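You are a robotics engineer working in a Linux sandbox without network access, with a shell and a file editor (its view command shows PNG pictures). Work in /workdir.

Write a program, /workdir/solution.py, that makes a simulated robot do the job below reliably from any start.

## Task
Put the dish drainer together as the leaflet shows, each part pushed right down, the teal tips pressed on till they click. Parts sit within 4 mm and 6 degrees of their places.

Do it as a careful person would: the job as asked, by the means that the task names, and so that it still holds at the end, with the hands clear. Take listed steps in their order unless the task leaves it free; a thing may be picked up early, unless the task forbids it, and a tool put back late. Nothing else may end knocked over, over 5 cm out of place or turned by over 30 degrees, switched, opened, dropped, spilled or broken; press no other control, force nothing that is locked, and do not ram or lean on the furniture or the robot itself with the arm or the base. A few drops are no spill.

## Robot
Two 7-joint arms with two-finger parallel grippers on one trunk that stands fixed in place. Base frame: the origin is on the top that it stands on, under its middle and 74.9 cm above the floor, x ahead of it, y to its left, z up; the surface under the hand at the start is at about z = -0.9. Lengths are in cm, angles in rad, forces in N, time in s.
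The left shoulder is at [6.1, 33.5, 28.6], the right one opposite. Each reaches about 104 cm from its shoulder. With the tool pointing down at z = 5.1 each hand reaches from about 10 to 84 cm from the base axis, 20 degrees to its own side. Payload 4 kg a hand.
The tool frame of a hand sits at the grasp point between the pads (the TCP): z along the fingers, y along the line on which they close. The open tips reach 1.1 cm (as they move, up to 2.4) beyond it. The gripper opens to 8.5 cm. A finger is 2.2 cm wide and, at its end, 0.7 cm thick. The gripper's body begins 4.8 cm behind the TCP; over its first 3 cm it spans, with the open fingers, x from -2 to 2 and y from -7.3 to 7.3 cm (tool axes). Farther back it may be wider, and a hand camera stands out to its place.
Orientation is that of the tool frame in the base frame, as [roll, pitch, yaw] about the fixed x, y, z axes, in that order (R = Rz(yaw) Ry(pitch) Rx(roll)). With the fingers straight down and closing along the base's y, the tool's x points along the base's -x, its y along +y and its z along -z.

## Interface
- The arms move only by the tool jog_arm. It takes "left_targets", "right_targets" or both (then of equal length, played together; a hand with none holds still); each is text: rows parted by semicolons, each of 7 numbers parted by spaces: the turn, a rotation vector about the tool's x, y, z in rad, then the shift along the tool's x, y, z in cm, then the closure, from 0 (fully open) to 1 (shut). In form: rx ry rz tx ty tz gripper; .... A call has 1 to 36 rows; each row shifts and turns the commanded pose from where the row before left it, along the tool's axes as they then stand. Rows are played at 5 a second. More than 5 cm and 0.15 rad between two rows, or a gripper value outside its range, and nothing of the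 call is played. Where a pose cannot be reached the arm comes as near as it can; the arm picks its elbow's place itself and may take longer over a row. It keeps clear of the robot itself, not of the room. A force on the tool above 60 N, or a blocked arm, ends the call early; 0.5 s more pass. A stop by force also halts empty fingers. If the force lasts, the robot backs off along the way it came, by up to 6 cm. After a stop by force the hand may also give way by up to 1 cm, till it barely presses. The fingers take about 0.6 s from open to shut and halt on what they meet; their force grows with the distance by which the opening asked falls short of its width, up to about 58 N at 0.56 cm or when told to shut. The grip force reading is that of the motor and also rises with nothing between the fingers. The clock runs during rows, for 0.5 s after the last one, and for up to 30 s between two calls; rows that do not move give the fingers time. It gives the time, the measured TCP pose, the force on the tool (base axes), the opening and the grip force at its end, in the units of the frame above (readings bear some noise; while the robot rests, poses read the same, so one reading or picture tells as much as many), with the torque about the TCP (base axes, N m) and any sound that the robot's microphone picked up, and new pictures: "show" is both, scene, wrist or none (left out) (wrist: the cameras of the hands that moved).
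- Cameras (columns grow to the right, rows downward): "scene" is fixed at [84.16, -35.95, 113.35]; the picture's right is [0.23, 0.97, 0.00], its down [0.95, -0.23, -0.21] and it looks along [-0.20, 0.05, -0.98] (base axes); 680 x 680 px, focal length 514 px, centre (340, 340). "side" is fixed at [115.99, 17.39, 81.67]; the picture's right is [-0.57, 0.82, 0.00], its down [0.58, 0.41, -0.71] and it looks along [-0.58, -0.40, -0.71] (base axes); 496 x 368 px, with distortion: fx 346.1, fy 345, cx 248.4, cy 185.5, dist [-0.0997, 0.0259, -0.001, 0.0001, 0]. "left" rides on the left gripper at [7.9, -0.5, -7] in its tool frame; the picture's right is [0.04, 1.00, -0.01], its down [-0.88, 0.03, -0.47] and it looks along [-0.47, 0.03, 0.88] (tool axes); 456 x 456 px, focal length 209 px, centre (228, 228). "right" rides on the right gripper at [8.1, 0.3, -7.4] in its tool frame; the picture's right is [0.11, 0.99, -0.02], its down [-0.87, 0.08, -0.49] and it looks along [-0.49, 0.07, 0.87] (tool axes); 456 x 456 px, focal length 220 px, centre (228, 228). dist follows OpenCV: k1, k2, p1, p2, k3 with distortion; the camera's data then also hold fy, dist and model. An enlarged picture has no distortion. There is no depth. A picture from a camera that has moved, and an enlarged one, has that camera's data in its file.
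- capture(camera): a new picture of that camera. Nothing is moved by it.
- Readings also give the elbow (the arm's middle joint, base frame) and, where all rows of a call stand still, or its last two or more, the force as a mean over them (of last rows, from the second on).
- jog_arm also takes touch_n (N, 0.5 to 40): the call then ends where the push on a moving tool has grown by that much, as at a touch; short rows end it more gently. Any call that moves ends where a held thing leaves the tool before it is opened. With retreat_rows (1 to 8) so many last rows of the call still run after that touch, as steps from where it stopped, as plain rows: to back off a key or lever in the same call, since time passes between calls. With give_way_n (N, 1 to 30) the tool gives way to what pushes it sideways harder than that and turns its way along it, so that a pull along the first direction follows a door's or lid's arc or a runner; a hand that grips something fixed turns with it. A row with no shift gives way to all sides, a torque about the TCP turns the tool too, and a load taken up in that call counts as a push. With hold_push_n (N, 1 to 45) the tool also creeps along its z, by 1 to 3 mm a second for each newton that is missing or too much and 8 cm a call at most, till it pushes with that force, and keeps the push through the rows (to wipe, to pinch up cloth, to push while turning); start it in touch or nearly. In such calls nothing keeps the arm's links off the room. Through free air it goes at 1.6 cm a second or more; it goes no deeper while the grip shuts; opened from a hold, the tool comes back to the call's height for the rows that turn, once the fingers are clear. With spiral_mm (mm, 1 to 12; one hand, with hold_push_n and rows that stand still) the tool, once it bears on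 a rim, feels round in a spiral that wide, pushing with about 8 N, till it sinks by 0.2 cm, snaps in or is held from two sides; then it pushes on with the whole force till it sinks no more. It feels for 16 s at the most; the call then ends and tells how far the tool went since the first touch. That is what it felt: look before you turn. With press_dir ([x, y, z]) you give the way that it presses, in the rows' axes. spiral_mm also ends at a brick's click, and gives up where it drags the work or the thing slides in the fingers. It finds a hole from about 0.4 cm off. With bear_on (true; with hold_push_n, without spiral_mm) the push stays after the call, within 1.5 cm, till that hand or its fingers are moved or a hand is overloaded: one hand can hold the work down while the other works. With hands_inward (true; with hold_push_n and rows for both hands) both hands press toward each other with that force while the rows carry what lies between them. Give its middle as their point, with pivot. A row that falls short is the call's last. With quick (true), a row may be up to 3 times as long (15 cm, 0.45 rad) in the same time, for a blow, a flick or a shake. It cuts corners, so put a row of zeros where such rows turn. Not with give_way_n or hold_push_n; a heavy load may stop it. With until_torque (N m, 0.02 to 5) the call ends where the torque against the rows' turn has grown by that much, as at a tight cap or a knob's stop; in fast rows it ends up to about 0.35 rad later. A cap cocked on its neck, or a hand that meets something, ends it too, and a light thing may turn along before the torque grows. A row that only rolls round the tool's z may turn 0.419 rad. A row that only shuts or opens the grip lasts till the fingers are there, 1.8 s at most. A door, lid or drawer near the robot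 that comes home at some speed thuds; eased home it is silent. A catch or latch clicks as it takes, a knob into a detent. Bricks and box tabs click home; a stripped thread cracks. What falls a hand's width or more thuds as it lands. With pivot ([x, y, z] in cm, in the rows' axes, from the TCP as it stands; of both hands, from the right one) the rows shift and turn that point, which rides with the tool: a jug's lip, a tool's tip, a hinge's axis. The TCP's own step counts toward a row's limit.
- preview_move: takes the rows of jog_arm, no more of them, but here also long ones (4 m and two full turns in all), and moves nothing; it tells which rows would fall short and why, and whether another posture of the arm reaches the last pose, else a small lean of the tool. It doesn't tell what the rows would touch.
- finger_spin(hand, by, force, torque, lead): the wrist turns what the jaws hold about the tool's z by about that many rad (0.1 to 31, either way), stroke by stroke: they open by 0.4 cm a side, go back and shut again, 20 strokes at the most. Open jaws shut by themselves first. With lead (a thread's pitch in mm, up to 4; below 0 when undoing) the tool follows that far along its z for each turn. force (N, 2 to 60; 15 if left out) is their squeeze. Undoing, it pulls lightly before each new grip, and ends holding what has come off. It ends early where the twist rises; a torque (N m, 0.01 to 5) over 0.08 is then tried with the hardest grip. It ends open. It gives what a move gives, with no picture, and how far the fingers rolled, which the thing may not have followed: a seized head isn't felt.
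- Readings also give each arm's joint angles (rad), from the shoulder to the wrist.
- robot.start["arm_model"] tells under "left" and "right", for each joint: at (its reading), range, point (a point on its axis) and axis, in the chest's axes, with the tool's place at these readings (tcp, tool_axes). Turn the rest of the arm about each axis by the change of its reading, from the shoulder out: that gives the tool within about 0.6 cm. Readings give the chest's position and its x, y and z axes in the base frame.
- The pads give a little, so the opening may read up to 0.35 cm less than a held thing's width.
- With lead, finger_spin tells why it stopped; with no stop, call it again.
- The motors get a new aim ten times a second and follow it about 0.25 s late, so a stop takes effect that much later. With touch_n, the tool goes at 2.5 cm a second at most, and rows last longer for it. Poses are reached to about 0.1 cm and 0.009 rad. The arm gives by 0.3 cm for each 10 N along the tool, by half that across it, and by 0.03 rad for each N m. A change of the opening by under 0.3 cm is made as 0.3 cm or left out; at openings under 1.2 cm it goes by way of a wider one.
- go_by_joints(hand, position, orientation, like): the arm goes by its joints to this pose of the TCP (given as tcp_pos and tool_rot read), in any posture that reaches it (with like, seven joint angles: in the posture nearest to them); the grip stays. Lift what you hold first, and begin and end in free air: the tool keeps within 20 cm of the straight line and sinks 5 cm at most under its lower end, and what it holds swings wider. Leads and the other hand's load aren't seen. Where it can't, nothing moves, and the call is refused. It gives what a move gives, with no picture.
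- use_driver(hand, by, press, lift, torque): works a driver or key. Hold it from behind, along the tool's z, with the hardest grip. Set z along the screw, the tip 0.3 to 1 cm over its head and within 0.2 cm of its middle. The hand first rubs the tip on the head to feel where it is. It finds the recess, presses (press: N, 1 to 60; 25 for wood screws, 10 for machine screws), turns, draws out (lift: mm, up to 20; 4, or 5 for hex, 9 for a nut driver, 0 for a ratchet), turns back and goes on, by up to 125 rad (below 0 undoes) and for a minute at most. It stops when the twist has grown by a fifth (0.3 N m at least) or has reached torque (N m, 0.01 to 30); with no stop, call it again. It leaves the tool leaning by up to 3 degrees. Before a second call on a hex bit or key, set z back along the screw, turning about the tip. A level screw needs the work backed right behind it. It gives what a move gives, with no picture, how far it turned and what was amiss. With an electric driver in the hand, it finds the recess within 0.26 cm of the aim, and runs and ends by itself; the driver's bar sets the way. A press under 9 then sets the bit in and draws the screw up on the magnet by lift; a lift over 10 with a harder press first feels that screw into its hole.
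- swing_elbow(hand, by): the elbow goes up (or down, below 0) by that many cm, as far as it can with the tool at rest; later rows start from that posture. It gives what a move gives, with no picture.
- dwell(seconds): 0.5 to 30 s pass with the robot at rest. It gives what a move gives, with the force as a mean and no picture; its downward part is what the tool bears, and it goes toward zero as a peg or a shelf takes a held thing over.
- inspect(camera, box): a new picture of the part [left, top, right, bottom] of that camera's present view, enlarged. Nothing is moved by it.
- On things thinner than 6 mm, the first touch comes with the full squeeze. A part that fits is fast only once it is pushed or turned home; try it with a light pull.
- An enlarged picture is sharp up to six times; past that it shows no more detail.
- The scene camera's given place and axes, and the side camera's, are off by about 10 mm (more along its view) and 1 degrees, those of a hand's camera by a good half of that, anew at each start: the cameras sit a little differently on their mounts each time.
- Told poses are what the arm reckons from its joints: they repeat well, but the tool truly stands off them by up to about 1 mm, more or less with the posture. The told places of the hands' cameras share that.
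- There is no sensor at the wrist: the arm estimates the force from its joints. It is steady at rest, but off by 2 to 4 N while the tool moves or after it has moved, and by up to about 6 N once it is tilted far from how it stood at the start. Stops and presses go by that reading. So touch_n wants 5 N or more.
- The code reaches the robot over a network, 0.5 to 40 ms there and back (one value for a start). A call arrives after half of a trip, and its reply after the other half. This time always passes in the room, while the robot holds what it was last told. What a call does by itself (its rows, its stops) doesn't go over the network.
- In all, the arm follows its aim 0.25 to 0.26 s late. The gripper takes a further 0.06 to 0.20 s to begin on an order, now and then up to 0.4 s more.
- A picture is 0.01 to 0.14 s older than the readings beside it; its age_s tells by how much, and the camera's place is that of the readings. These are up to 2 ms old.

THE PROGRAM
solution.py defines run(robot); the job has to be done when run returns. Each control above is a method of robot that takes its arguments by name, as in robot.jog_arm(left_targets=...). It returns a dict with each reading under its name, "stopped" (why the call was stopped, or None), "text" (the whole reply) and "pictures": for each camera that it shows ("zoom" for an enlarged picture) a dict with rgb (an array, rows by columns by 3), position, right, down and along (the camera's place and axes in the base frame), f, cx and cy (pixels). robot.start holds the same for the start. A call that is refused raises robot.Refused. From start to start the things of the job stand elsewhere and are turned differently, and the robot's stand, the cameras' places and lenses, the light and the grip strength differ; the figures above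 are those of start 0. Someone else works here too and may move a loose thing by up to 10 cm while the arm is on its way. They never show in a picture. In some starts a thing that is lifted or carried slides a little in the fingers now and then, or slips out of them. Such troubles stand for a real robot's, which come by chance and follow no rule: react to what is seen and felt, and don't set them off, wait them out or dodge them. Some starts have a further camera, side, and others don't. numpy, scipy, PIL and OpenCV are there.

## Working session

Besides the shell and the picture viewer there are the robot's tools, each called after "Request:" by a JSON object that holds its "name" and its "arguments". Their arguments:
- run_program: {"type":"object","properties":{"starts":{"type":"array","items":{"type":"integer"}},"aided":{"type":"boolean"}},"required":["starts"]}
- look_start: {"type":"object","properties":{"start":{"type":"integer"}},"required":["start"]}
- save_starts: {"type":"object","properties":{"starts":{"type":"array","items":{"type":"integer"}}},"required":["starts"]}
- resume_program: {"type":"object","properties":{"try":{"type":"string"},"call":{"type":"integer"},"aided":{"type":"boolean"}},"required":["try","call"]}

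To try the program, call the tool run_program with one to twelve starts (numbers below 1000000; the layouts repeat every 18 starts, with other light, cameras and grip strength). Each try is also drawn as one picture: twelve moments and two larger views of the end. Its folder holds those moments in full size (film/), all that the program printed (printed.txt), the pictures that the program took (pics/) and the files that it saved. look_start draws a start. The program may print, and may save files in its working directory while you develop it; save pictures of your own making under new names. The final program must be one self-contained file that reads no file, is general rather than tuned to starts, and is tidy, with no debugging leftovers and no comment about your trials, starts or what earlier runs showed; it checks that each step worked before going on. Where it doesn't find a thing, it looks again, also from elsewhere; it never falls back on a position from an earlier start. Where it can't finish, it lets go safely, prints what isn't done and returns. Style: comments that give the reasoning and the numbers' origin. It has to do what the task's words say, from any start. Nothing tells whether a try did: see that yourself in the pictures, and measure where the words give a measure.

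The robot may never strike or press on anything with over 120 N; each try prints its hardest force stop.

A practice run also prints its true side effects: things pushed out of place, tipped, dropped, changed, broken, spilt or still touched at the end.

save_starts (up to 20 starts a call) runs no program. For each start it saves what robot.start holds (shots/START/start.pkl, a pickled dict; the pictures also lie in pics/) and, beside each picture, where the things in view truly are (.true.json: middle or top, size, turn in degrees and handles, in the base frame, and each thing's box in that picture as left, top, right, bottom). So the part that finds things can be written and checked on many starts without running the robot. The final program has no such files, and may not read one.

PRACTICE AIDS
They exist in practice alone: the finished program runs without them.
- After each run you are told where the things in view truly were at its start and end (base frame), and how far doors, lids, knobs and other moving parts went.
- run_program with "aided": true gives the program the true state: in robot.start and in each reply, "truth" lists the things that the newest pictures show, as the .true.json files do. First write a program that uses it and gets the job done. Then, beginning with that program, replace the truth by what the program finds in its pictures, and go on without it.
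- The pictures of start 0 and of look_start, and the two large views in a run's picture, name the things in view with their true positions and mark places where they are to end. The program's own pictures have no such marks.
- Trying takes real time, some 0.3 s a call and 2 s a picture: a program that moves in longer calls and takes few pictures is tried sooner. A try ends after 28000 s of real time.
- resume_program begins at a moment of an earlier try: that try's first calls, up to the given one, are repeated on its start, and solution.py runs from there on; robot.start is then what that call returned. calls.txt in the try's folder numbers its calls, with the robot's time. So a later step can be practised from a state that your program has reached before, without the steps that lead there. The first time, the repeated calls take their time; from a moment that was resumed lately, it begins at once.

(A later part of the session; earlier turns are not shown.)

```bash
cd /workdir && cat src/e_search.py src/f_robot.py
```

```text
# --------------------------------------------------------------------------
# Finding things from scratch. The views are laid onto level planes, and each
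# thing's outline is tried there at every place and yaw. The edge fit above then
# refines the best guesses and tells the true ones from the false.
# --------------------------------------------------------------------------

CELL, DIRECTIONS = 0.2, 16      # the planes' grid (half a wire's radius), and edge directions told apart
FLAT_KINDS = ("base", "hoop tray", "peg tray")
TEAL_KINDS = ("holder", "low hoop", "tip")


class Planes:
    """Level slices through what some views show round a middle, out to a half size."""

    def __init__(self, views, middle, half):
        self.views, self.cache = views, {}
        self.corner = np.asarray(middle[:2], float) - half
        self.size = tuple(int(v) for v in np.broadcast_to(2 * np.asarray(half) / CELL, 2))

    def slice(self, feature, height):
        """An array [y, x]: the mean log blue, or how far from dark or teal the least such view is.

        A point inside a dark part looks dark from everywhere, so the last two carve out the parts.
        """
        layers = []
        for view in self.views:
            lens = np.array([[view.f, 0, view.middle[0] - 0.5], [0, view.f, view.middle[1] - 0.5], [0, 0, 1]])
            plane = np.array([[CELL, 0, self.corner[0]], [0, CELL, self.corner[1]], [0, 0, height], [0, 0, 1]])
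            red, green, blue = np.moveaxis(view.log_rgb, 2, 0)
            image = red - green if feature == "teal" else red if feature == "dark" else blue
            layers.append(cv2.warpPerspective(image, lens @ inverse(view.frame)[:3] @ plane, self.size,
                                              flags=cv2.INTER_LINEAR | cv2.WARP_INVERSE_MAP, borderValue=np.nan))
        if feature != "blue":
            return np.fmax.reduce(layers)
        count = np.isfinite(layers).sum(0)
        return np.where(count > 0, np.nansum(layers, 0) / np.maximum(count, 1), np.nan).astype(np.float32)

    def edge_maps(self, feature, height):
        """For each direction, how clearly the slice rises that way near each second cell (0 to 1)."""
        key = feature, round(height, 1)
        if key not in self.cache:
            layer = self.slice(*key)
            rise = np.nan_to_num([cv2.Sobel(layer, -1, 1, 0), cv2.Sobel(layer, -1, 0, 1)]) / 4
            size = np.hypot(*rise) + 1e-6
            clear = size ** 2 / (size ** 2 + (0.06 if feature == "blue" else 0.15) ** 2)
            maps = []
            for angle in np.arange(DIRECTIONS, dtype=np.float32) * 2 * np.pi / DIRECTIONS:
                agree = np.maximum((rise[0] * np.cos(angle) + rise[1] * np.sin(angle)) / size - 0.7, 0) / 0.3
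                maps.append(cv2.dilate(clear * agree, np.ones((3, 3)))[::2, ::2])
            # Print and grain rise every way; taking off the mean leaves them no credit.
            self.cache[key] = np.array(maps) - np.mean(maps, 0)
        return self.cache[key]

    def guesses(self, feature, points, ways, yaws, count):
        """The best (score, pose) for an outline given as points and the ways in which the slice rises."""
        pad = int(length(points[:, :2]).max() / (2 * CELL)) + 2
        maps = {z: np.pad(self.edge_maps(feature, z), ((0, 0), (pad, pad), (pad, pad))) for z in set(points[:, 2])}
        rows, columns = np.array(maps[points[0, 2]].shape[1:]) - 2 * pad
        scores = np.zeros((len(yaws), rows, columns), np.float32)
        for score, yaw in zip(scores, yaws):
            cells = np.round(apply(turned(z=yaw), points)[:, :2] / (2 * CELL)).astype(int) + pad
            bins = np.round((np.arctan2(ways[:, 1], ways[:, 0]) + yaw) * DIRECTIONS / (2 * np.pi)).astype(int)
            for (x, y), z, direction in zip(cells, points[:, 2], bins % DIRECTIONS):
                score += maps[z][direction, y:y + rows, x:x + columns]
        best = scores.max(0) / len(points)
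        peaks = np.argwhere(best == ndimage.maximum_filter(best, 5))
        peaks = peaks[np.argsort(-best[tuple(peaks.T)])[:count]]
        return [(best[y, x], pose((*self.corner + np.array([x, y]) * 2 * CELL, 0), (0, 0, yaws[scores[:, y, x].argmax()])))
                for y, x in peaks]

    def flat_guesses(self, kind, scale, table, yaws=np.arange(0, 2 * np.pi, 0.03), count=1):
        """Guesses for the base or a tray, by the rims and holes that show from above."""
        edges = Edges(SHAPES[kind].at(pose((0, 0, table)), scale), [], 500 * UP, 1.3)
        points = np.c_[edges.place[:, :2], edges.place[:, 2].round(1)]
        found = self.guesses("blue", points, edges.out * edges.sign[:, None], yaws, count)
        return [(score, raised(frame, table)) for score, frame in found]

    def part_guesses(self, kind, scale, rest, count):
        """Guesses for a part in a resting pose, by its cross-sections at a few heights."""
        solid_holder = Shape.of([box((-2.8, -4.5, 0), (2.8, 4.5, HEIGHT["holder"]), TEAL)])
        shape = (solid_holder if kind == "holder" else SHAPES[kind]).at(rest, scale)
        balls = shape.skin(0.5)
        foot, top = (balls[:, 2] - balls[:, 3]).min(), (balls[:, 2] + balls[:, 3]).max()
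        levels = [(foot + top) / 2] if top - foot < 3 else np.arange(top - 0.4, foot + 2.5, -2.0)
        _, place, tangent, off_face, _ = shape.outline(500 * UP, 0.5)
        ways = unit(np.cross(tangent, UP))
        ways *= np.sign((ways * off_face).sum(1))[:, None]
        points = np.concatenate([np.c_[place[:, :2], np.full(len(place), z)] for z in levels])
        ways = np.tile(ways, (len(levels), 1))
        on_rim = (shape.distance(points - 0.12 * ways) < 0) & (shape.distance(points + 0.3 * ways) > 0.2)
        upright = tilt_of(rest) < 0.1
        yaws = [0.0] if kind == "tip" or kind == "peg" and upright else np.arange(0, np.pi * (2 - upright), 0.07)
        found = self.guesses("teal" if kind in TEAL_KINDS else "dark", points[on_rim], ways[on_rim], yaws, count)
        return [(score, frame @ rest) for score, frame in found]


# --------------------------------------------------------------------------
# The robot: arms, paths and cameras.
# --------------------------------------------------------------------------

WIDE = 8.5              # the gripper's full opening
WRIST_TO_TCP = 30.95    # from the arm model
ARM_REACH = 71.0        # shoulder to wrist; upper arm and forearm add up to 73.5
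JOINT_STIFFNESS = np.array([560.0] * 4 + [160.0] * 3)   # N m / rad, from how the tool gives under a push
TOUCH = 9.0             # N; the force reading is off by up to 4 N either way in motion
ROW_SHIFT, ROW_TURN, ROWS_A_CALL = 4.5, 0.14, 36    # a little under jog_arm's limits


class Trouble(Exception):
    """A step did not go as planned."""


def pointing_down(place, yaw, lean=0.0, roll=0.0):
    """A tool pose with the camera toward yaw; lean swings the finger tips to the camera's side."""
    return pose(place, (0, 0, yaw)) @ turned(x=np.pi) @ turned(y=lean) @ turned(x=roll)


class Arm:
    def __init__(self, rig, side, model, chest):
        self.rig, self.side = rig, side
        self.zero, self.limits = np.array(model["at"]), np.array(model["range"])
        self.points = apply(chest, model["point"])
        self.axes = unit(np.array(model["axis"]) @ chest[:3, :3].T)
        self.zero_tool = chest @ pose(model["tcp"], Rotation.from_matrix(np.array(model["tool_axes"]).T).as_matrix())
        self.shoulder = np.append(self.points[0, :2], self.points[1, 2])
        self.asked_opening, self.idle_force = min(self.opening, WIDE), 0.0
        # Rows add to the commanded pose, which is not told. It is kept here as the running
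        # mean of the readings, each of which scatters round it by some 0.4 mm.
        self.aim, self.readings_in_aim = self.tool, 1

    def reading(self, name):
        return self.rig.state[f"{self.side}_{name}"]

    @property
    def tool(self):
        return pose(self.reading("tcp_pos"), Rotation.from_euler("xyz", self.reading("tool_rot")).as_matrix())

    @property
    def joints(self):
        return np.array(self.reading("joint angles"))

    @property
    def opening(self):
        return self.reading("gripper_width")

    # ---- Kinematics

    def chain(self, joints):
        """The tool's pose and each joint's point and axis at these angles."""
        frame, points, axes = np.eye(4), [], []
        for point, axis, change in zip(self.points, self.axes, joints - self.zero):
            points.append(apply(frame, point))
            axes.append(frame[:3, :3] @ axis)
            turn = cv2.Rodrigues(axis * change)[0]
            frame = frame @ pose(point - turn @ point, turn)
        return frame @ self.zero_tool, np.array(points), np.array(axes)

    def slope(self, joints):
        """The tool's pose, and how it shifts (m) and turns for each radian of each joint."""
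        tool, points, axes = self.chain(joints)
        return tool, np.r_[np.cross(axes, tool[:3, 3] - points).T / 100, axes.T]

    def bearing(self, place):
        return np.arctan2(*(np.asarray(place)[1::-1] - self.shoulder[1::-1]))

    def twist(self, tool):
        """The camera's yaw off straight outward; the last joint is about mid-range at 0."""
        return wrap(yaw_of(tool) - self.bearing(tool[:3, 3]))

    def stretch(self, tool):
        return length(apply(tool, [0, 0, -WRIST_TO_TCP]) - self.shoulder)

    def reaches(self, tool):
        return 28 < self.stretch(tool) < ARM_REACH and abs(self.twist(tool)) < 2.6

    def within_reach(self, tool):
        """The pose, shifted level toward or away from the shoulder if the arm needs that."""
        wrist = apply(tool, [0, 0, -WRIST_TO_TCP]) - self.shoulder
        radius = length(wrist[:2])
        wanted = np.clip(radius, 24, np.sqrt((ARM_REACH - 0.1) ** 2 - wrist[2] ** 2))
        return pose(wrist * [1, 1, 0] * (wanted / radius - 1)) @ tool

    def upright_posture(self, tool):
        """Rough joint angles for a pose, with the elbow straight up."""
        sense = np.sign(self.axes[0, 2])
        return np.array([sense * self.bearing(tool[:3, 3]), 0.5, 0, 1.4, 0, 1.2, sense * self.twist(tool)])

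    def postures(self, path, joints=None):
        """The joint angles along a path; like the controller, by the least joint motion."""
        joints, out = self.joints if joints is None else joints, []
        for goal in path:
            for _ in range(3):
                tool, slope = self.slope(joints)
                miss = np.r_[(goal[:3, 3] - tool[:3, 3]) / 100, turn_of(goal @ inverse(tool))]
                joints = joints + slope.T @ np.linalg.solve(slope @ slope.T + 1e-5 * np.eye(6), miss)
            out.append(joints)
        return np.array(out)

    def skeleton(self, joints):
        """Points along the arm, from the shoulder to the finger tips and out to the camera."""
        tool, points, _ = self.chain(joints)
        corners = [points[1], points[3], points[5], tool[:3, 3], apply(tool, [7, 0, -10])]
        return np.concatenate([np.linspace(a, b, 7) for a, b in zip(corners, corners[1:])])

    def path(self, goals, start=None, pace=ROW_SHIFT):
        """Poses one row apart through the goals. Yaw turns the way round that the last joint allows."""
        poses, here = [], self.aim if start is None else start
        for goal in goals:
            spin = (self.twist(goal) + self.bearing(goal[:3, 3])) - (self.twist(here) + self.bearing(here[:3, 3]))
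            if abs(wrap(spin)) < 0.2:
                spin = wrap(spin)
            rest = turn_of(inverse(here) @ turned(z=-spin) @ goal)
            shift = goal[:3, 3] - here[:3, 3]
            count = int(np.ceil(max(length(shift) / pace, (abs(spin) + length(rest)) / ROW_TURN, 1e-6)))
            poses += [pose(here[:3, 3] + share * shift, (turned(z=share * spin) @ here @ turned(*share * rest))[:3, :3])
                      for share in np.arange(1, count + 1) / count]
            here = goal
        return poses

    # ---- Motion

    def play(self, poses, **options):
        """Command the poses, one a row. Returns why that was stopped, or None."""
        steps = [inverse(a) @ b for a, b in zip([self.aim] + poses, poses)]
        rows = [" ".join(f"{v:.5f}" for v in (*turn_of(step), *step[:3, 3], 1 - self.asked_opening / WIDE))
                for step in steps]
        self.aim = poses[-1]
        for first in range(0, len(rows), ROWS_A_CALL):
            targets = {f"{self.side}_targets": "; ".join(rows[first:first + ROWS_A_CALL])}
            stopped = self.rig.call("jog_arm", **targets, **options)["stopped"]
            if stopped:
                self.aim, self.readings_in_aim = self.tool, 0
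                return stopped
        return None

    def move(self, *goals, opening=None, pace=ROW_SHIFT, rest=0):
        """Go through free air by the goals, then rest for some rows."""
        if opening is not None:
            self.asked_opening = float(np.clip(opening, 0, WIDE))
        poses = self.path(goals or [self.aim], pace=pace)
        stopped = self.play(poses + poses[-1:] * rest)
        miss = inverse(self.aim) @ self.tool
        self.readings_in_aim = 1 if length(miss[:3, 3]) > 0.25 else min(self.readings_in_aim + 1, 6)
        self.aim = self.aim @ pose(miss[:3, 3] / self.readings_in_aim, turn_of(miss) / self.readings_in_aim)
        self.idle_force = self.reading("force")[2]
        if stopped or length(miss[:3, 3]) > 1.5:
            raise Trouble(f"the {self.side} arm did not get there: {stopped or 'out of reach'}")

    def lower(self, goal, pace=0.5):
        """Go straight down to a goal or to a touch. Returns by how much the tool stays short.

        Friction in the joints can pass for a touch, so only a second stop at the same height counts.
        """
        short = np.inf
        while self.play(self.path([goal], pace=pace), touch_n=TOUCH):
            before, short = short, self.tool[2, 3] - goal[2, 3]
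            self.aim = raised(goal, short)  # a stop leaves the commanded pose on its line
            if short > before - 0.15 or short < 0.1:
                return min(short, before)
        return self.tool[2, 3] - goal[2, 3]

    def bear(self, force):
        """Bring the downward push to a force.

        The joints give like springs, so aiming straight below the tool would also shove the
        work sideways by a third of the push. The aim is moved by just what they will give.
        """
        for _ in range(5):
            missing = force - (self.reading("force")[2] - self.idle_force)
            if abs(missing) < 4 or missing > 0 and not force:
                break
            slope = self.slope(self.joints)[1]
            shift, turn = (slope @ (slope[2] * -missing / JOINT_STIFFNESS)).reshape(2, 3)
            goal = pose(self.aim[:3, 3] + 100 * shift, (turned(*turn) @ self.aim)[:3, :3])
            if self.play(self.path([goal], pace=0.4)):
                break
        self.readings_in_aim = 0

    def travel(self, goal, height, **settings):
        """Go up to a height if below it, across, and down to the goal."""
        lifted = [self.within_reach(raised(end, height - end[2, 3])) for end in (self.aim, goal) if end[2, 3] < height]
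        self.move(*lifted, goal, rest=1, **settings)

    def grip(self, opening):
        self.asked_opening = float(np.clip(opening, 0, WIDE))
        self.play([self.aim] * 2)

    def unwind(self, tool):
        """Go to a pose by the joints, ending with the elbow up and the wrist untwisted."""
        reply = self.rig.call("go_by_joints", hand=self.side, position=tool[:3, 3].tolist(),
                              orientation=Rotation.from_matrix(tool[:3, :3]).as_euler("xyz").tolist(),
                              like=self.upright_posture(tool).tolist())
        self.aim, self.readings_in_aim = self.tool, 1
        if reply["stopped"]:
            raise Trouble(f"the {self.side} arm stopped: {reply['stopped']}")

    # ---- Looking

    def looking_at(self, target, eye, yaw):
        """The tool pose that puts the camera at eye and has the target clear of the fingers."""
        bracket = self.rig.scene.brackets[self.side]
        way = apply(turned(z=-yaw), unit(np.asarray(target) - eye))
        # The camera itself looks 0.5 rad toward the fingers; the free part of its picture is
        # centred 0.2 rad short of that. Sideways its wide angle covers half of the slant.
        lean = np.clip(np.arctan2(way[0], -way[2]) + 0.3, -0.55, 0.75)
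        tool = pointing_down((0, 0, 0), yaw, lean, 0.5 * np.arcsin(way[1]))
        return pose(eye - apply(tool, bracket[:3, 3])) @ tool


class Rig:
    """The robot with its latest readings."""

    def __init__(self, robot, scene):
        self.robot, self.scene, self.state = robot, scene, dict(robot.start)
        chest = pose(self.state["chest position"])
        self.arms = {side: Arm(self, side, robot.start["arm_model"][side], chest) for side in ("left", "right")}
        self.lenses = {camera: View(picture, camera, scene.mounts, None, None)
                       for camera, picture in robot.start["pictures"].items()}
        self.fixed_cameras = [camera for camera in self.lenses if camera not in self.arms]
        for side, arm in self.arms.items():
            scene.brackets[side] = inverse(arm.tool) @ self.lenses[side].told

    def other(self, arm):
        return self.arms["left" if arm.side == "right" else "right"]

    def frame_of(self, thing):
        return self.arms[thing.hand].tool @ thing.frame if thing.hand else thing.frame

    def call(self, name, **arguments):
        try:
            reply = getattr(self.robot, name)(**arguments)
        except self.robot.Refused as refusal:
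            raise Trouble(f"{name} was refused: {refusal}") from refusal
        self.state.update(reply)
        return reply

    def shape(self):
        """Both arms as they stand, a millimetre stouter, to tell what they hide."""
        shapes = []
        for side, arm in self.arms.items():
            _, points, _ = arm.chain(arm.joints)
            shapes += [self.scene.hand(side, arm.opening).at(arm.tool),
                       Shape.of([rod(points[a], points[b], 6, ROUGH) for a, b in ((1, 3), (3, 5))])]
        whole = Shape.joined(shapes)
        whole.half = whole.half + 0.1
        return whole

    def lens(self, camera):
        """The camera's whole field as it now stands."""
        if camera in self.arms:
            self.lenses[camera].told = self.arms[camera].tool @ self.scene.brackets[camera]
        return self.lenses[camera]

    def sees(self, camera, point):
        """Whether a point is well within a camera's field, with no part of the robot close before it."""
        lens = self.lens(camera)
        ring = point + 6 * np.array([[0, 0, 0], [1, 0, 0], [-1, 0, 0], [0, 1, 0], [0, -1, 0], [0, 0, 2]])
        own_hand = self.scene.hand(camera, self.arms[camera].opening).at(self.arms[camera].tool)
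        return bool(lens.holds(lens.project(ring), 10).all() and (own_hand.cast(lens.eye, unit(ring - lens.eye))[0] < 0).all())

    def look(self, camera, points=None, margin=1.0, finest=None):
        """Enlarged views that hold the points (or the whole field).

        With finest, the part is split into tiles till a pixel spans no more than that many cm.
        """
        lens = self.lens(camera)
        size = np.array(lens.rgb.shape[1::-1], float)
        low, high, depth = np.zeros(2), size, 50.0
        if points is not None:
            depths = apply(inverse(lens.frame), points)[:, 2]
            if depths.min() < 1:
                return []
            pixels, depth = lens.project(points), np.median(depths)
            low = np.maximum(pixels.min(0) - margin * lens.f / depth, 0)
            high = np.minimum(pixels.max(0) + margin * lens.f / depth, size)
            if (high - low).min() < 4:
                return []
        side = min((high - low).max(), size.min())
        if finest:
            side /= np.ceil(side * depth / lens.f / size.min() / finest)
        counts = np.ceil((high - low) / side - 0.01).astype(int)
        side = np.clip(side * 1.04, size.max() / 6, size.min())     # sharp up to six times
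        views, tools, robot = [], {name: arm.tool for name, arm in self.arms.items()}, self.shape()
        for tile in np.ndindex(*counts):
            corner = np.clip(low + (high - low) * (np.array(tile) + 0.5) / counts - side / 2, 0, size - side)
            reply = self.call("inspect", camera=camera, box=[int(v) for v in (*corner, *corner + side)])
            views.append(View(reply["pictures"]["zoom"], camera, self.scene.mounts, tools, robot))
        for view in views:
            view.station = camera, self.state["t"]
        return views
```

```bash
cd /workdir && cat src/g_survey.py src/h_plan.py src/i_job.py
```

```text
# --------------------------------------------------------------------------
# Surveying the table with the hand cameras.
# --------------------------------------------------------------------------

KIT = {"holder": 1, "tall hoop": 3, "low hoop": 3, "divider": 1, "peg": 4, "tip": 4}    # most telling first
OVER_LEAFLET = 32.0     # a TCP height that clears the standing leaflet (26 cm) and all else
OVER_KIT = 13.0         # the height above the table that clears all parts, loose or fitted

FROM_AFAR = [1.5, 1.2, 1.0, 0.8, 0.6, 0.4, 0.3, 0.2, 0.1, 0.08]     # edge search ranges, round by round
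FROM_GUESS = [0.6, 0.5, 0.4, 0.3, 0.2, 0.1]
FROM_NEAR = [0.3, 0.2, 0.12, 0.08]
MOUNT_ERROR = np.repeat([0.8, 0.012], 3)    # the hand cameras' stated error; the fixed ones have twice that
FOUND = 0.5                                 # the share of its edges that a thing has to show

# Camera stations round a target: cm outward, cm to the left, twist of the hand, height.
# Calibration needs both twists to tell the mount from the base's place, and several heights for the scale.
CALIBRATION_STATIONS = [(-8, 0, 0.0, 50), (2, 0, -1.3, 36), (16, 0, 0.0, 40), (2, 0, 1.3, 36), (6, 0, 0.0, 25)]
SEARCH_STATIONS = [(0, 24, 0.8, 41), (20, 0, 0.0, 41), (0, -24, -0.8, 41), (-14, 0, 0.0, 43), (0, 0, 0.0, 41)]


def rest_poses(kind, scale, upright_only=False):
    """The ways in which a part can stand or lie on a level surface at z = 0."""
    turns = [turned()]
    if not upright_only:
        turns += [turned(x=np.pi / 2)] + [turned(x=np.pi)] * (kind in ("holder", "tip"))
        turns += [turned(y=np.pi / 2)] * (kind == "holder")
    poses = []
    for turn in turns:
        centred = turn @ pose((0, 0, -HEIGHT[kind] * scale / 2))
        balls = SHAPES[kind].at(centred, scale).skin(0.5)
        poses.append(raised(centred, -(balls[:, 2] - balls[:, 3]).min()))
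    return poses


class Survey:
    def __init__(self, rig):
        self.rig, self.scene = rig, rig.scene

    # ---- Getting about

    @staticmethod
    def home(arm):
        """Out to the arm's own side, clear of the work and of the other arm."""
        side = np.sign(arm.shoulder[1])
        return pointing_down(arm.shoulder + [28, side * 26, 11], side * 0.75)

    def park(self, arm):
        if length(arm.aim[:3, 3] - self.home(arm)[:3, 3]) > 2:
            arm.travel(self.home(arm), OVER_LEAFLET)
        if abs(wrap(arm.joints[[2, 4]])).max() > 0.4:
            arm.unwind(self.home(arm))

    def views_from(self, arm, stations, points, finest):
        """Look at some points from stations round them."""
        self.park(self.rig.other(arm))
        target, views = (points.min(0) + points.max(0)) / 2, []
        for outward, left, twist, height in stations:
            eye = np.append(target[:2], height) + apply(turned(z=arm.bearing(target)), [outward, left, 0])
            for _ in range(3):
                tool = arm.within_reach(arm.looking_at(target, eye, arm.bearing(eye) + twist))
                eye = apply(tool, self.scene.brackets[arm.side][:3, 3])
            over_target = max(length(end[:2, 3] - target[:2]) for end in (arm.aim, tool)) < 12
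            arm.travel(tool, 0 if over_target else OVER_LEAFLET, opening=WIDE)
            views += self.rig.look(arm.side, points, 2.0, finest)
        return views

    # ---- The base, the cameras and the trays

    def begin(self):
        """Find the base, calibrate all cameras on it, then find the trays and what stands on them."""
        rig, scene = self.rig, self.scene
        for arm in rig.arms.values():
            arm.move(arm.within_reach(raised(arm.aim, 42 - arm.aim[2, 3])), opening=WIDE)
        lookouts = {side: [] for side in rig.arms}
        for ahead, aside in ((45, 22), (52, 35), (35, 16)):
            for side, arm in rig.arms.items():
                arm.unwind(pointing_down((ahead, aside * np.sign(arm.shoulder[1]), 44), 0, 0.3))
            latest = {side: rig.look(side, finest=0.13) for side in rig.arms}
            for side in rig.arms:
                lookouts[side] += latest[side]
            if self.find_base(latest):
                break
        else:
            raise Trouble("the drainer's base was not found")
        self.calibrate()
        for kind in ("hoop tray", "peg tray"):
            self.find_tray(kind, lookouts.values())
        for tray in scene.all("peg tray") + scene.all("hoop tray"):
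            kinds = [kind for kind in KIT if ("hoop" in kind) == ("hoop" in tray.kind)]
            self.search(tray.frame[:3, 3], 14, kinds, upright_only=True)

    def find_base(self, lookouts):
        """Seek the base in each camera's views by itself, as the cameras do not yet agree."""
        guesses = []
        for views in lookouts.values():
            planes = Planes(views, (52, 0), np.array([36, 56]))
            guesses += [(*planes.flat_guesses("base", scale, -0.5)[0], scale, views)
                        for scale in np.arange(0.88, 1.12, 0.03)]
        for score, frame, self.scene.scale, views in sorted(guesses, key=lambda guess: -guess[0])[:3]:
            base = Thing("base", frame)
            share, _ = self.scene.fit({base: leeway(1, 0.3, 0.02, 0.05)}, views, FROM_GUESS, scale=True)[base]
            D("base guess", round(score, 2), round(share, 2), self.scene.scale, frame[:3, 3], yaw_of(frame))
            if share > FOUND:
                base.frame = pose(base.frame[:3, 3], (0, 0, yaw_of(base.frame)))
                self.scene.things.append(base)
                return True
        return False

    def calibrate(self):
        """Find how each camera truly sits, and the kit's scale, from views of the level base."""
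        rig, scene, base = self.rig, self.scene, self.scene.base
        for arm in rig.arms.values():
            views = self.views_from(arm, CALIBRATION_STATIONS, scene.balls([base], 5)[:, :3], 0.06)
            stations = [list(group) for _, group in itertools.groupby(views, lambda view: view.station)]
            views = [view for station in stations if self.lock_on(station) for view in station]
            free, mount = {base: leeway(2, 2, 1e-4, 0.05)}, (arm.side, MOUNT_ERROR)
            scene.fit(free, views, FROM_NEAR[2:], 0.03, mount, scale=True)
            D("CAL0", scene.scale * 30, base.frame[:3, 3], scene.mounts[arm.side][:3, 3], turn_of(scene.mounts[arm.side]))
            # The finger tips in the picture tie the camera to the place that matters most.
            pads = Thing("pads", np.eye(4))
            pads.hand = arm.side
            views += rig.look(arm.side, SHAPES["pads"].at(arm.tool).skin(2)[:, :3])
            result = scene.fit(free | {pads: None}, views, FROM_NEAR, 0.03, mount, scale=True)
            D("CAL1", scene.scale * 30, base.frame[:3, 3], scene.mounts[arm.side][:3, 3], turn_of(scene.mounts[arm.side]), np.array(list(result.values()))[:, 0], len(views))
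            if result[base][0] < 0.7:
                raise Trouble(f"the {arm.side} camera could not be calibrated")
            self.park(arm)

    def lock_on(self, views):
        """Turn and shift a camera station until the base that it sees falls on the known one."""
        scene, base = self.scene, self.scene.base
        yaws = yaw_of(base.frame) + np.arange(-0.06, 0.07, 0.02)
        planes = Planes(views, base.frame[:3, 3], 24)
        _, seen = max((planes.flat_guesses("base", scene.scale, scene.table + step, yaws)[0] for step in (-1.5, 0, 1.5)),
                      key=lambda guess: guess[0])
        seen = Thing("base", seen)
        scene.things.remove(base)
        share, _ = scene.fit({seen: leeway(1, 1, 0.02, 0.05)}, views, FROM_GUESS)[seen]
        scene.things.append(base)
        for view in views:
            view.shift = inverse(view.frame) @ base.frame @ inverse(seen.frame) @ view.frame
        D("lock", round(share, 2), views[0].shift[:3, 3])
        return share > 0.7

    def find_tray(self, kind, lookouts):
        """A tray only tells where to look first and what is in the fingers' way."""
        guesses = [(*guess, views) for views in lookouts for guess in
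                   Planes(views, views[0].eye, 52).flat_guesses(kind, self.scene.scale, self.scene.table, count=2)]
        for score, frame, views in sorted(guesses, key=lambda guess: -guess[0]):
            if self.confirm(Thing(kind, frame), views, leeway(1, 0.01, 1e-4, 0.05)):
                return

    # ---- The parts

    def confirm(self, thing, views, freedom):
        """Add a guessed thing to the scene if it has room there and its edges fit the views."""
        if self.scene.overlap(thing) > 0.5:
            return False
        share, count = self.scene.fit({thing: freedom}, views, FROM_GUESS)[thing]
        D("  confirm", thing.kind, round(share, 2), count, thing.frame[:3, 3], "tilt %.2f yaw %.2f overlap %.2f" % (tilt_of(thing.frame), yaw_of(thing.frame), self.scene.overlap(thing)))
        # Wood on a table of any colour shows fewer edges than the parts do.
        if share < FOUND * (0.6 if "tray" in thing.kind else 1) or count < 20 or self.scene.overlap(thing) > 0.25:
            return False
        self.scene.things.append(thing)
        return True

    def missing(self, kind):
        return KIT[kind] - len(self.scene.all(kind))

    def search(self, middle, half, kinds, upright_only=False):
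        """Look at a square of the table from five sides, for the missing parts of these kinds."""
        arm = min(self.rig.arms.values(), key=lambda arm: length(middle - arm.shoulder))
        corners = np.array(list(itertools.product((-half, half), (-half, half), (0, 8))))
        corners = np.append(middle[:2], self.scene.table) + apply(turned(z=arm.bearing(middle)), corners)
        views = self.views_from(arm, SEARCH_STATIONS, corners, 0.07)
        self.find_parts(views, middle, half, kinds, upright_only)

    def find_parts(self, views, middle, half, kinds, upright_only):
        scene, planes = self.scene, Planes(views, middle, half + 4)
        for tray in scene.all("hoop tray", "peg tray"):
            if length(tray.frame[:2, 3] - middle[:2]) < half:
                scene.fit({tray: leeway(0.5, 0.02, 1e-4, 0.03)}, views, FROM_GUESS, sway=0.05)
        floor = scene.table + TRAY_FLOOR * scene.scale
        for kind in filter(self.missing, kinds):
            guesses = [guess for rest in rest_poses(kind, scene.scale, upright_only)
                       for guess in planes.part_guesses(kind, scene.scale, raised(rest, floor), 40)]
            for score, frame in sorted(guesses, key=lambda guess: -guess[0]):
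                if self.missing(kind) and score > 0.15:
                    D(" guess", kind, round(score, 2))
                    self.confirm(Thing(kind, frame), views, leeway(0.5, 0.05, 0.04, 0.2))


# --------------------------------------------------------------------------
# Planning: where the parts go, how to hold them, and from where to watch.
# --------------------------------------------------------------------------

class Place:
    """Where a part belongs: on the base, or on the part in another place. It goes in by depth."""

    def __init__(self, kind, spot, yaw, depth, on=None):
        self.kind, self.spot, self.yaw, self.depth, self.on = kind, np.array(spot), yaw, depth, on
        self.part = None

    def host(self, scene):
        return self.on.part if self.on else scene.base

    def frame(self, scene, like=None):
        """The part's pose when home; of the poses that look the same, the one nearest to like."""
        frame = self.host(scene).frame @ pose(self.spot * scene.scale, (0, 0, self.yaw))
        if like is None:
            return frame
        off = yaw_of(inverse(frame) @ like)
        return frame @ turned(z=off if self.kind in ROUND_KINDS else np.pi * round(off / np.pi))


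def leaflet():
    """The places in the order of the leaflet's steps 2 to 7 (step 1 is the base itself).

    The hoops are fitted from the holder's end outward, which leaves one side of each free.
    """
    hoops = [Place("low hoop" if i >= 3 else "tall hoop", (HOOP_XS[i], HOOP_Y, FLOOR), np.pi / 2, 1.6)
             for i in (5, 4, 3, 2, 1, 0)]
    holder = Place("holder", (SEAT_X, SEAT_Y, FLOOR), 0, 1.16)
    divider = Place("divider", (0, 0, HOLDER_FLOOR), 0, 7.53, holder)
    pegs = [Place("peg", (x, PEG_Y, FLOOR), 0, 1.8) for x in PEG_XS]
    tips = [Place("tip", (0, 0, PEG_SHOULDER), 0, 0.85, peg) for peg in pegs]
    return [*hoops, holder, divider, *pegs, *tips]


ROUND_KINDS = ("peg", "tip")
LET_GO = 0.4    # by how much the fingers open to let go; the hoops leave room for little more

# tool is in the part's frame; contact is the pinched point in the tool frame.
Grasp = collections.namedtuple("Grasp", "cost tool contact width")
Plan = collections.namedtuple("Plan", "cost part arm grasp opening pick put")


def pinches(kind):
    """Where a part can be pinched: point, yaw of the hand, width, cost, and the finger depths to try."""
    if "hoop" in kind:
        return [((x, 0, HEIGHT[kind] - WIRE), 0, 2 * WIRE, 0.4 * abs(x), (1.0, 0.5)) for x in (0, -0.8, 0.8, -1.6, 1.6)]
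    return {"holder": [((0, y, 7.3), np.pi / 2, 5.6, 0.3 * abs(y), (1.2, 0.4)) for y in (0, -1.5, 1.5, -3, 3)]
            + [((0, y, 7.3), 0, 0.28, 3.0, (1.0,)) for y in (-4.36, 4.36)],
            "divider": [((0, 0, 9.7), 0, 0.4, 0, (0.9, 0.4))],
            "peg": [((0, 0, 7.4), 0, 1.2, 0, (1.3, 0.6))],
            "tip": [((0, 0, 0.9), 0, 1.7, 0, (0.55, 0.3, 0.1))]}[kind]


def grasps(kind, scale):
    """Ways to hold a part, the best first: upright, central and deep."""
    found = []
    rolls = np.arange(-2, 3) * 0.15 if "hoop" in kind else [0]    # a round bar can be taken aslant
    for point, yaw, width, cost, depths in pinches(kind):
        for (rank, depth), lean, roll in itertools.product(enumerate(depths), np.arange(-5, 6) * 0.15, rolls):
            contact = np.array([0, 0, finger_reach(width * scale) - depth])
            tool = pointing_down(np.array(point) * scale, yaw, roll=roll) @ turned(y=lean) @ pose(-contact)
            found.append(Grasp(cost + 0.6 * rank + 2 * abs(lean) + 3 * lean ** 2 + 4 * abs(roll), tool, contact, width * scale))
    return sorted(found, key=lambda grasp: grasp.cost)


class Room:
    """What is in a hand's way round a part that is, or is to be, at some pose."""

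    def __init__(self, scene, part, frame):
        self.scene, self.frame = scene, frame
        others = [thing for thing in scene.things if thing is not part and not thing.hand]
        flats = [thing for thing in others if thing.kind in FLAT_KINDS]
        self.ground = Shape.joined([scene.shape(thing) for thing in flats])
        self.low = self.nearby(scene.balls(flats, 0.8), 5)
        parts = self.nearby(scene.balls([thing for thing in others if thing not in flats], 0.8), 9)
        bars = self.nearby(scene.balls([thing for thing in others if "hoop" in thing.kind], 0.8), 9)
        self.parts = np.r_[parts, bars - [0, 0, 3, 0]]  # the hand comes from above, so it cannot get under a bar
        count = 24 if part.kind in ROUND_KINDS else 2
        self.twins = [frame @ turned(z=2 * np.pi * i / count) for i in range(count)]

    def nearby(self, balls, radius):
        """The balls within a cone that holds the hand at any lean."""
        return balls[length(balls[:, :2] - self.frame[:2, 3]) < radius + 1.5 * (balls[:, 2] - self.scene.table)]

    def crowding(self, hand, tool, wanted):
        """A cost for how near the hand comes to other parts (wanted cm is ample) and to the ground."""
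        def gap(balls):
            return (hand.distance(apply(inverse(tool), balls[:, :3])) - balls[:, 3]).min(initial=9)

        to_parts = gap(self.parts)
        if to_parts < 0.1:
            return np.inf
        corners = apply(tool, hand.corners())
        to_ground = min(gap(self.low), self.ground.distance(corners).min(), corners[:, 2].min() - self.scene.table)
        if to_ground < 0.08:
            return np.inf
        return 6 * max(0, 1 - to_parts / wanted) ** 2 + 3 * max(0, 1 - to_ground / 0.3) ** 2


class Planner:
    def __init__(self, rig):
        self.rig, self.scene = rig, rig.scene

    def lifted(self, tool, foot):
        """The tool pose raised till a held part, whose foot is at that height, clears all others."""
        return raised(tool, self.scene.table + OVER_KIT * self.scene.scale - foot)

    def strain(self, arm, tool, foot):
        """A cost for how hard a pose, and the lift from it, are on the arm."""
        top = self.lifted(tool, foot)
        if not (arm.reaches(tool) and arm.reaches(top)) or tool[2, 2] > -0.5:
            return np.inf
        return 0.1 * arm.twist(tool) ** 2 + 0.05 * max(0, arm.stretch(top) - 66)

    def best_pose(self, arm, room, grasp, openings, wanted, budget):
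        """The cheapest (cost, tool pose, opening) for a grasp in a room, among (opening, its cost)."""
        best = (budget, None, None)
        tools = [(self.strain(arm, twin @ grasp.tool, twin[2, 3]), twin @ grasp.tool) for twin in room.twins]
        for opening, cost in openings:
            hand = self.scene.hand(arm.side, opening)
            for strain, tool in sorted(tools, key=lambda entry: entry[0]):
                if cost + strain < best[0]:
                    best = min(best, (cost + strain + room.crowding(hand, tool, wanted), tool, opening),
                               key=lambda entry: entry[0])
        return best

    def plan(self, parts, goal, budget=15.0):
        """The cheapest way to take one of the parts to a goal pose, or None."""
        best = None
        for part in parts:
            here, there = Room(self.scene, part, part.frame), Room(self.scene, part, goal)
            for grasp, arm in itertools.product(grasps(part.kind, self.scene.scale), self.rig.arms.values()):
                # Reaching across to the other arm's side crowds the arm that is to watch.
                cost = grasp.cost + 0.5 * (length(part.frame[:3, 3] - arm.shoulder)
                                           > length(part.frame[:3, 3] - self.rig.other(arm).shoulder))
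                if cost >= budget:
                    continue
                openings = [(min(grasp.width + 2 * gap, WIDE), risk) for gap, risk in ((0.8, 0), (0.5, 0.5), (0.3, 2))]
                first, pick, opening = self.best_pose(arm, here, grasp, openings, 1.0, budget - cost)
                if pick is None:
                    continue
                second, put, _ = self.best_pose(arm, there, grasp, [(grasp.width + LET_GO, 0)], 0.2, budget - cost - first)
                if put is not None:
                    budget = cost + first + second
                    best = Plan(budget, part, arm, grasp, opening, inverse(part.frame) @ pick, inverse(goal) @ put)
        return best

    def lookout(self, arm, part, frame, tools):
        """A pose from which this arm's camera best watches the other arm work.

        The other hand passes through the tool poses and at the last has the part at frame.
        Its own camera sees the part from one side only; the second view should add the rest.
        """
        scene, worker = self.scene, self.rig.other(arm)
        shape, target = scene.shape(part, frame), frame[:3, 3]
        cover = [scene.shape(t) for t in scene.things if t is not part] + [scene.hand(worker.side, 1.2).at(tools[-1])]
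        swept = np.concatenate([worker.skeleton(joints) for joints in worker.postures(worker.path(tools))[::-3]])

        def information(eye):
            slope = Edges(shape, cover, eye, 0.3).slope(frame) / [1, 1, 1, 5, 5, 5]
            return slope.T @ slope

        known = information(apply(tools[-1], scene.brackets[worker.side][:3, 3])) + 0.2 * np.eye(6)
        options = [(0, arm.aim)] * self.rig.sees(arm.side, target)
        for azimuth, distance in itertools.product(np.sign(arm.shoulder[1]) * np.arange(0.5, 2.7, 0.21), (28, 38, 50)):
            eye = np.append(target[:2] + distance * np.array([np.cos(azimuth), np.sin(azimuth)]), 38)
            tool = arm.looking_at(target, eye, arm.bearing(eye) + np.clip(wrap(azimuth - arm.bearing(eye)), -1, 1))
            tool[2, 3] = OVER_LEAFLET
            if arm.reaches(tool) and length(tool[:2, 3] - arm.shoulder[:2]) > 25 and tool[0, 3] > 15:
                options.append((0.3 + 0.005 * distance, tool))
        options = [(cost + np.log(np.linalg.inv(known + information(apply(tool, scene.brackets[arm.side][:3, 3])))
                                  .diagonal()[:5].sum()), tool) for cost, tool in options]
        for _, tool in sorted(options, key=lambda option: option[0]):
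            joints = arm.postures(arm.path([tool]))[-1]
            if tool[2, 3] > OVER_LEAFLET - 3 and length(arm.skeleton(joints)[:, None] - swept).min() > 17:
                return tool
        return Survey.home(arm)


# --------------------------------------------------------------------------
# The job.
# --------------------------------------------------------------------------

PUSH = 42.0     # N; push fits take up to 36 N
HOVER = 0.7     # the gap at which a held part is lined up with its place


class Job:
    def __init__(self, robot):
        self.scene = Scene()
        self.rig = Rig(robot, self.scene)
        self.survey, self.planner = Survey(self.rig), Planner(self.rig)
        self.places, self.worker = leaflet(), None

    def assemble(self):
        self.survey.begin()
        for place in self.places:
            self.fit_part(place)
        for arm in self.rig.arms.values():
            self.survey.park(arm)

    def loose(self, *kinds):
        return [part for part in self.scene.all(*kinds or KIT) if not part.place and not part.hand]

    def points(self, *things):
        return np.concatenate([self.scene.shape(t, self.rig.frame_of(t)).skin(2)[:, :3] for t in things])

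    def fit_part(self, place):
        scene = self.scene
        plan = self.planner.plan(self.loose(place.kind), place.frame(scene))
        arm, part, watcher = plan.arm, plan.part, self.rig.other(plan.arm)
        D("=== PLAN", self.places.index(place), part.kind, arm.side, "cost %.1f" % plan.cost, "at", part.frame[:3, 3], "grasp", plan.pick[:3, 3], plan.pick[:3, 2], "open %.1f" % plan.opening)
        if arm is not self.worker:
            self.survey.park(watcher)
            self.survey.park(arm)
            self.worker = arm
        above = raised(place.frame(scene), place.depth * scene.scale + HOVER)
        tools = [self.planner.lifted(part.frame @ plan.pick, part.frame[2, 3]), above @ plan.put]
        lookout = self.planner.lookout(watcher, part, above, tools)
        if lookout is not watcher.aim:
            D("lookout", lookout[:3, 3])
            watcher.travel(lookout, OVER_LEAFLET, opening=WIDE)
        self.take(plan)
        self.bring(plan, place)
        self.insert(plan, place)
        self.let_go(plan)
        self.check(part, place)

    def take(self, plan):
        scene, arm, part = self.scene, plan.arm, plan.part
        tool = part.frame @ plan.pick
        clear = scene.table + OVER_KIT * scene.scale + 3
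        arm.travel(raised(tool, clear - tool[2, 3]), clear if arm.aim[2, 3] < OVER_LEAFLET - 3 else OVER_LEAFLET, opening=WIDE)
        views = self.rig.look(arm.side, self.points(part), 2)
        before = part.frame
        share, count = scene.fit({part: leeway(0.3, 0.02, 0.005, 0.03)}, views, FROM_GUESS)[part]
        D("pre-grasp", round(share, 2), count, (part.frame - before)[:3, 3], turn_of(part.frame @ inverse(before)))
        tool = part.frame @ plan.pick
        arm.move(raised(tool, clear - tool[2, 3]), opening=plan.opening, rest=2)
        if arm.lower(tool) > 0.25:
            raise Trouble(f"the hand met something on its way down to the {part.kind}")
        arm.grip(0)
        D("gripped", arm.opening, "of %.2f" % plan.grasp.width, arm.reading("finger_force"), arm.reading("force"), (inverse(tool) @ arm.tool)[:3, 3])
        part.frame, part.hand = inverse(plan.pick), arm.side
        arm.move(raised(tool, 2.5), pace=0.8)
        arm.move(self.planner.lifted(tool, before[2, 3]), pace=2.5)

    def bring(self, plan, place):
        scene, arm, part = self.scene, plan.arm, plan.part
        home = place.frame(scene)
        arm.move(self.planner.lifted(home @ plan.put, home[2, 3]), pace=3.5)
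        height = place.depth * scene.scale + HOVER
        arm.move(raised(home @ plan.put, height + 1), pace=2, rest=1)
        for _ in range(3):
            self.sight(plan, place)
            goal = raised(self.home_tool(part, place), height)
            miss = self.rig.frame_of(part)[:3, 3] - place.frame(scene)[:3, 3]
            D("  miss", miss, "tilt %.3f" % tilt_of(self.rig.frame_of(part)), "opening", arm.opening)
            tilt = tilt_of(self.rig.frame_of(part))
            arm.move(goal, rest=1)
            if length(miss[:2]) < 0.06 and tilt < 0.02:
                break

    def home_tool(self, part, place):
        return place.frame(self.scene, self.rig.frame_of(part)) @ inverse(part.frame)

    def sight(self, plan, place):
        scene, arm, part, host = self.scene, plan.arm, plan.part, place.host(self.scene)
        points = np.r_[self.points(part), [raised(place.frame(scene), place.depth - 1)[:3, 3]]]
        views = [view for camera in (arm.side, self.rig.other(arm).side) for view in self.rig.look(camera, points, 2.5)]
        part.frame = inverse(plan.pick)
        in_hand = np.array([0.3, 0.05, 0.2, 0.03, 0.06, 0.01]), inverse(part.frame) @ pose(plan.grasp.contact)
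        free = {host: leeway(0.2, 0.05, 0.01, 0.02), scene.base: leeway(0.3, 0.05, 1e-4, 0.01), part: in_hand}
        before = {thing: thing.frame for thing in free}
        result = scene.fit(free, views, FROM_GUESS + FROM_NEAR[2:], sway=0.1)
        D("  sight", *["%s %.2f/%d %s %s;" % (t.kind, *result[t], (t.frame - before[t])[:3, 3], turn_of(t.frame @ inverse(before[t]))) for t in free], "sway", views[-1].shift[:3, 3])

    def insert(self, plan, place):
        arm, part = plan.arm, plan.part
        home = self.home_tool(part, place)
        short = arm.lower(home, 0.3)
        D("  touch %.2f" % short, (arm.tool - home)[:3, 3], arm.reading("force"))
        for dx, dy in [(0, .12), (0, -.12), (.15, 0), (-.15, 0), (0, .24), (0, -.24)]:
            if short > place.depth * self.scene.scale - 0.25:
                arm.move(raised(home, short + 0.4), raised(home @ pose((dx, dy, 0)), short + 0.4))
                short = arm.lower(home @ pose((dx, dy, 0)), 0.3)
                D("  RETRY %.2f" % short, (arm.tool - home)[:3, 3], arm.reading("force"))
        for force in (20, PUSH, 0):
            arm.bear(force)
            D("  push", force, (arm.tool - home)[:3, 3], arm.reading("force"), arm.opening)

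    def let_go(self, plan):
        arm, part = plan.arm, plan.part
        part.frame, part.hand = self.rig.frame_of(part), None
        arm.grip(plan.grasp.width + LET_GO)
        D("  released", arm.opening, arm.reading("force"))
        arm.move(raised(arm.aim, 3), pace=1)
        arm.move(raised(arm.aim, self.scene.table + OVER_KIT + 4 - arm.aim[2, 3]), rest=1)
        arm.grip(WIDE)

    def check(self, part, place):
        scene = self.scene
        views = [view for camera in self.rig.arms for view in self.rig.look(camera, self.points(part), 3)]
        part.frame = place.frame(scene)
        free = {place.host(scene): leeway(0.1, 0.05, 0.01, 0.02), scene.base: leeway(0.3, 0.05, 1e-4, 0.01), part: leeway(0.1, 0.5, 0.03, 0.03)}
        result = scene.fit(free, views, FROM_GUESS + FROM_NEAR[2:], sway=0.1)
        off = inverse(place.frame(scene)) @ part.frame
        D("  CHECK", result[part], off[:3, 3], turn_of(off))
        part.place, place.part = place, part
        self.follow_base()

    def follow_base(self):
        for place in self.places:
            if place.part:
                place.part.frame = place.frame(self.scene)


def run(robot):
    Job(robot).assemble()
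```

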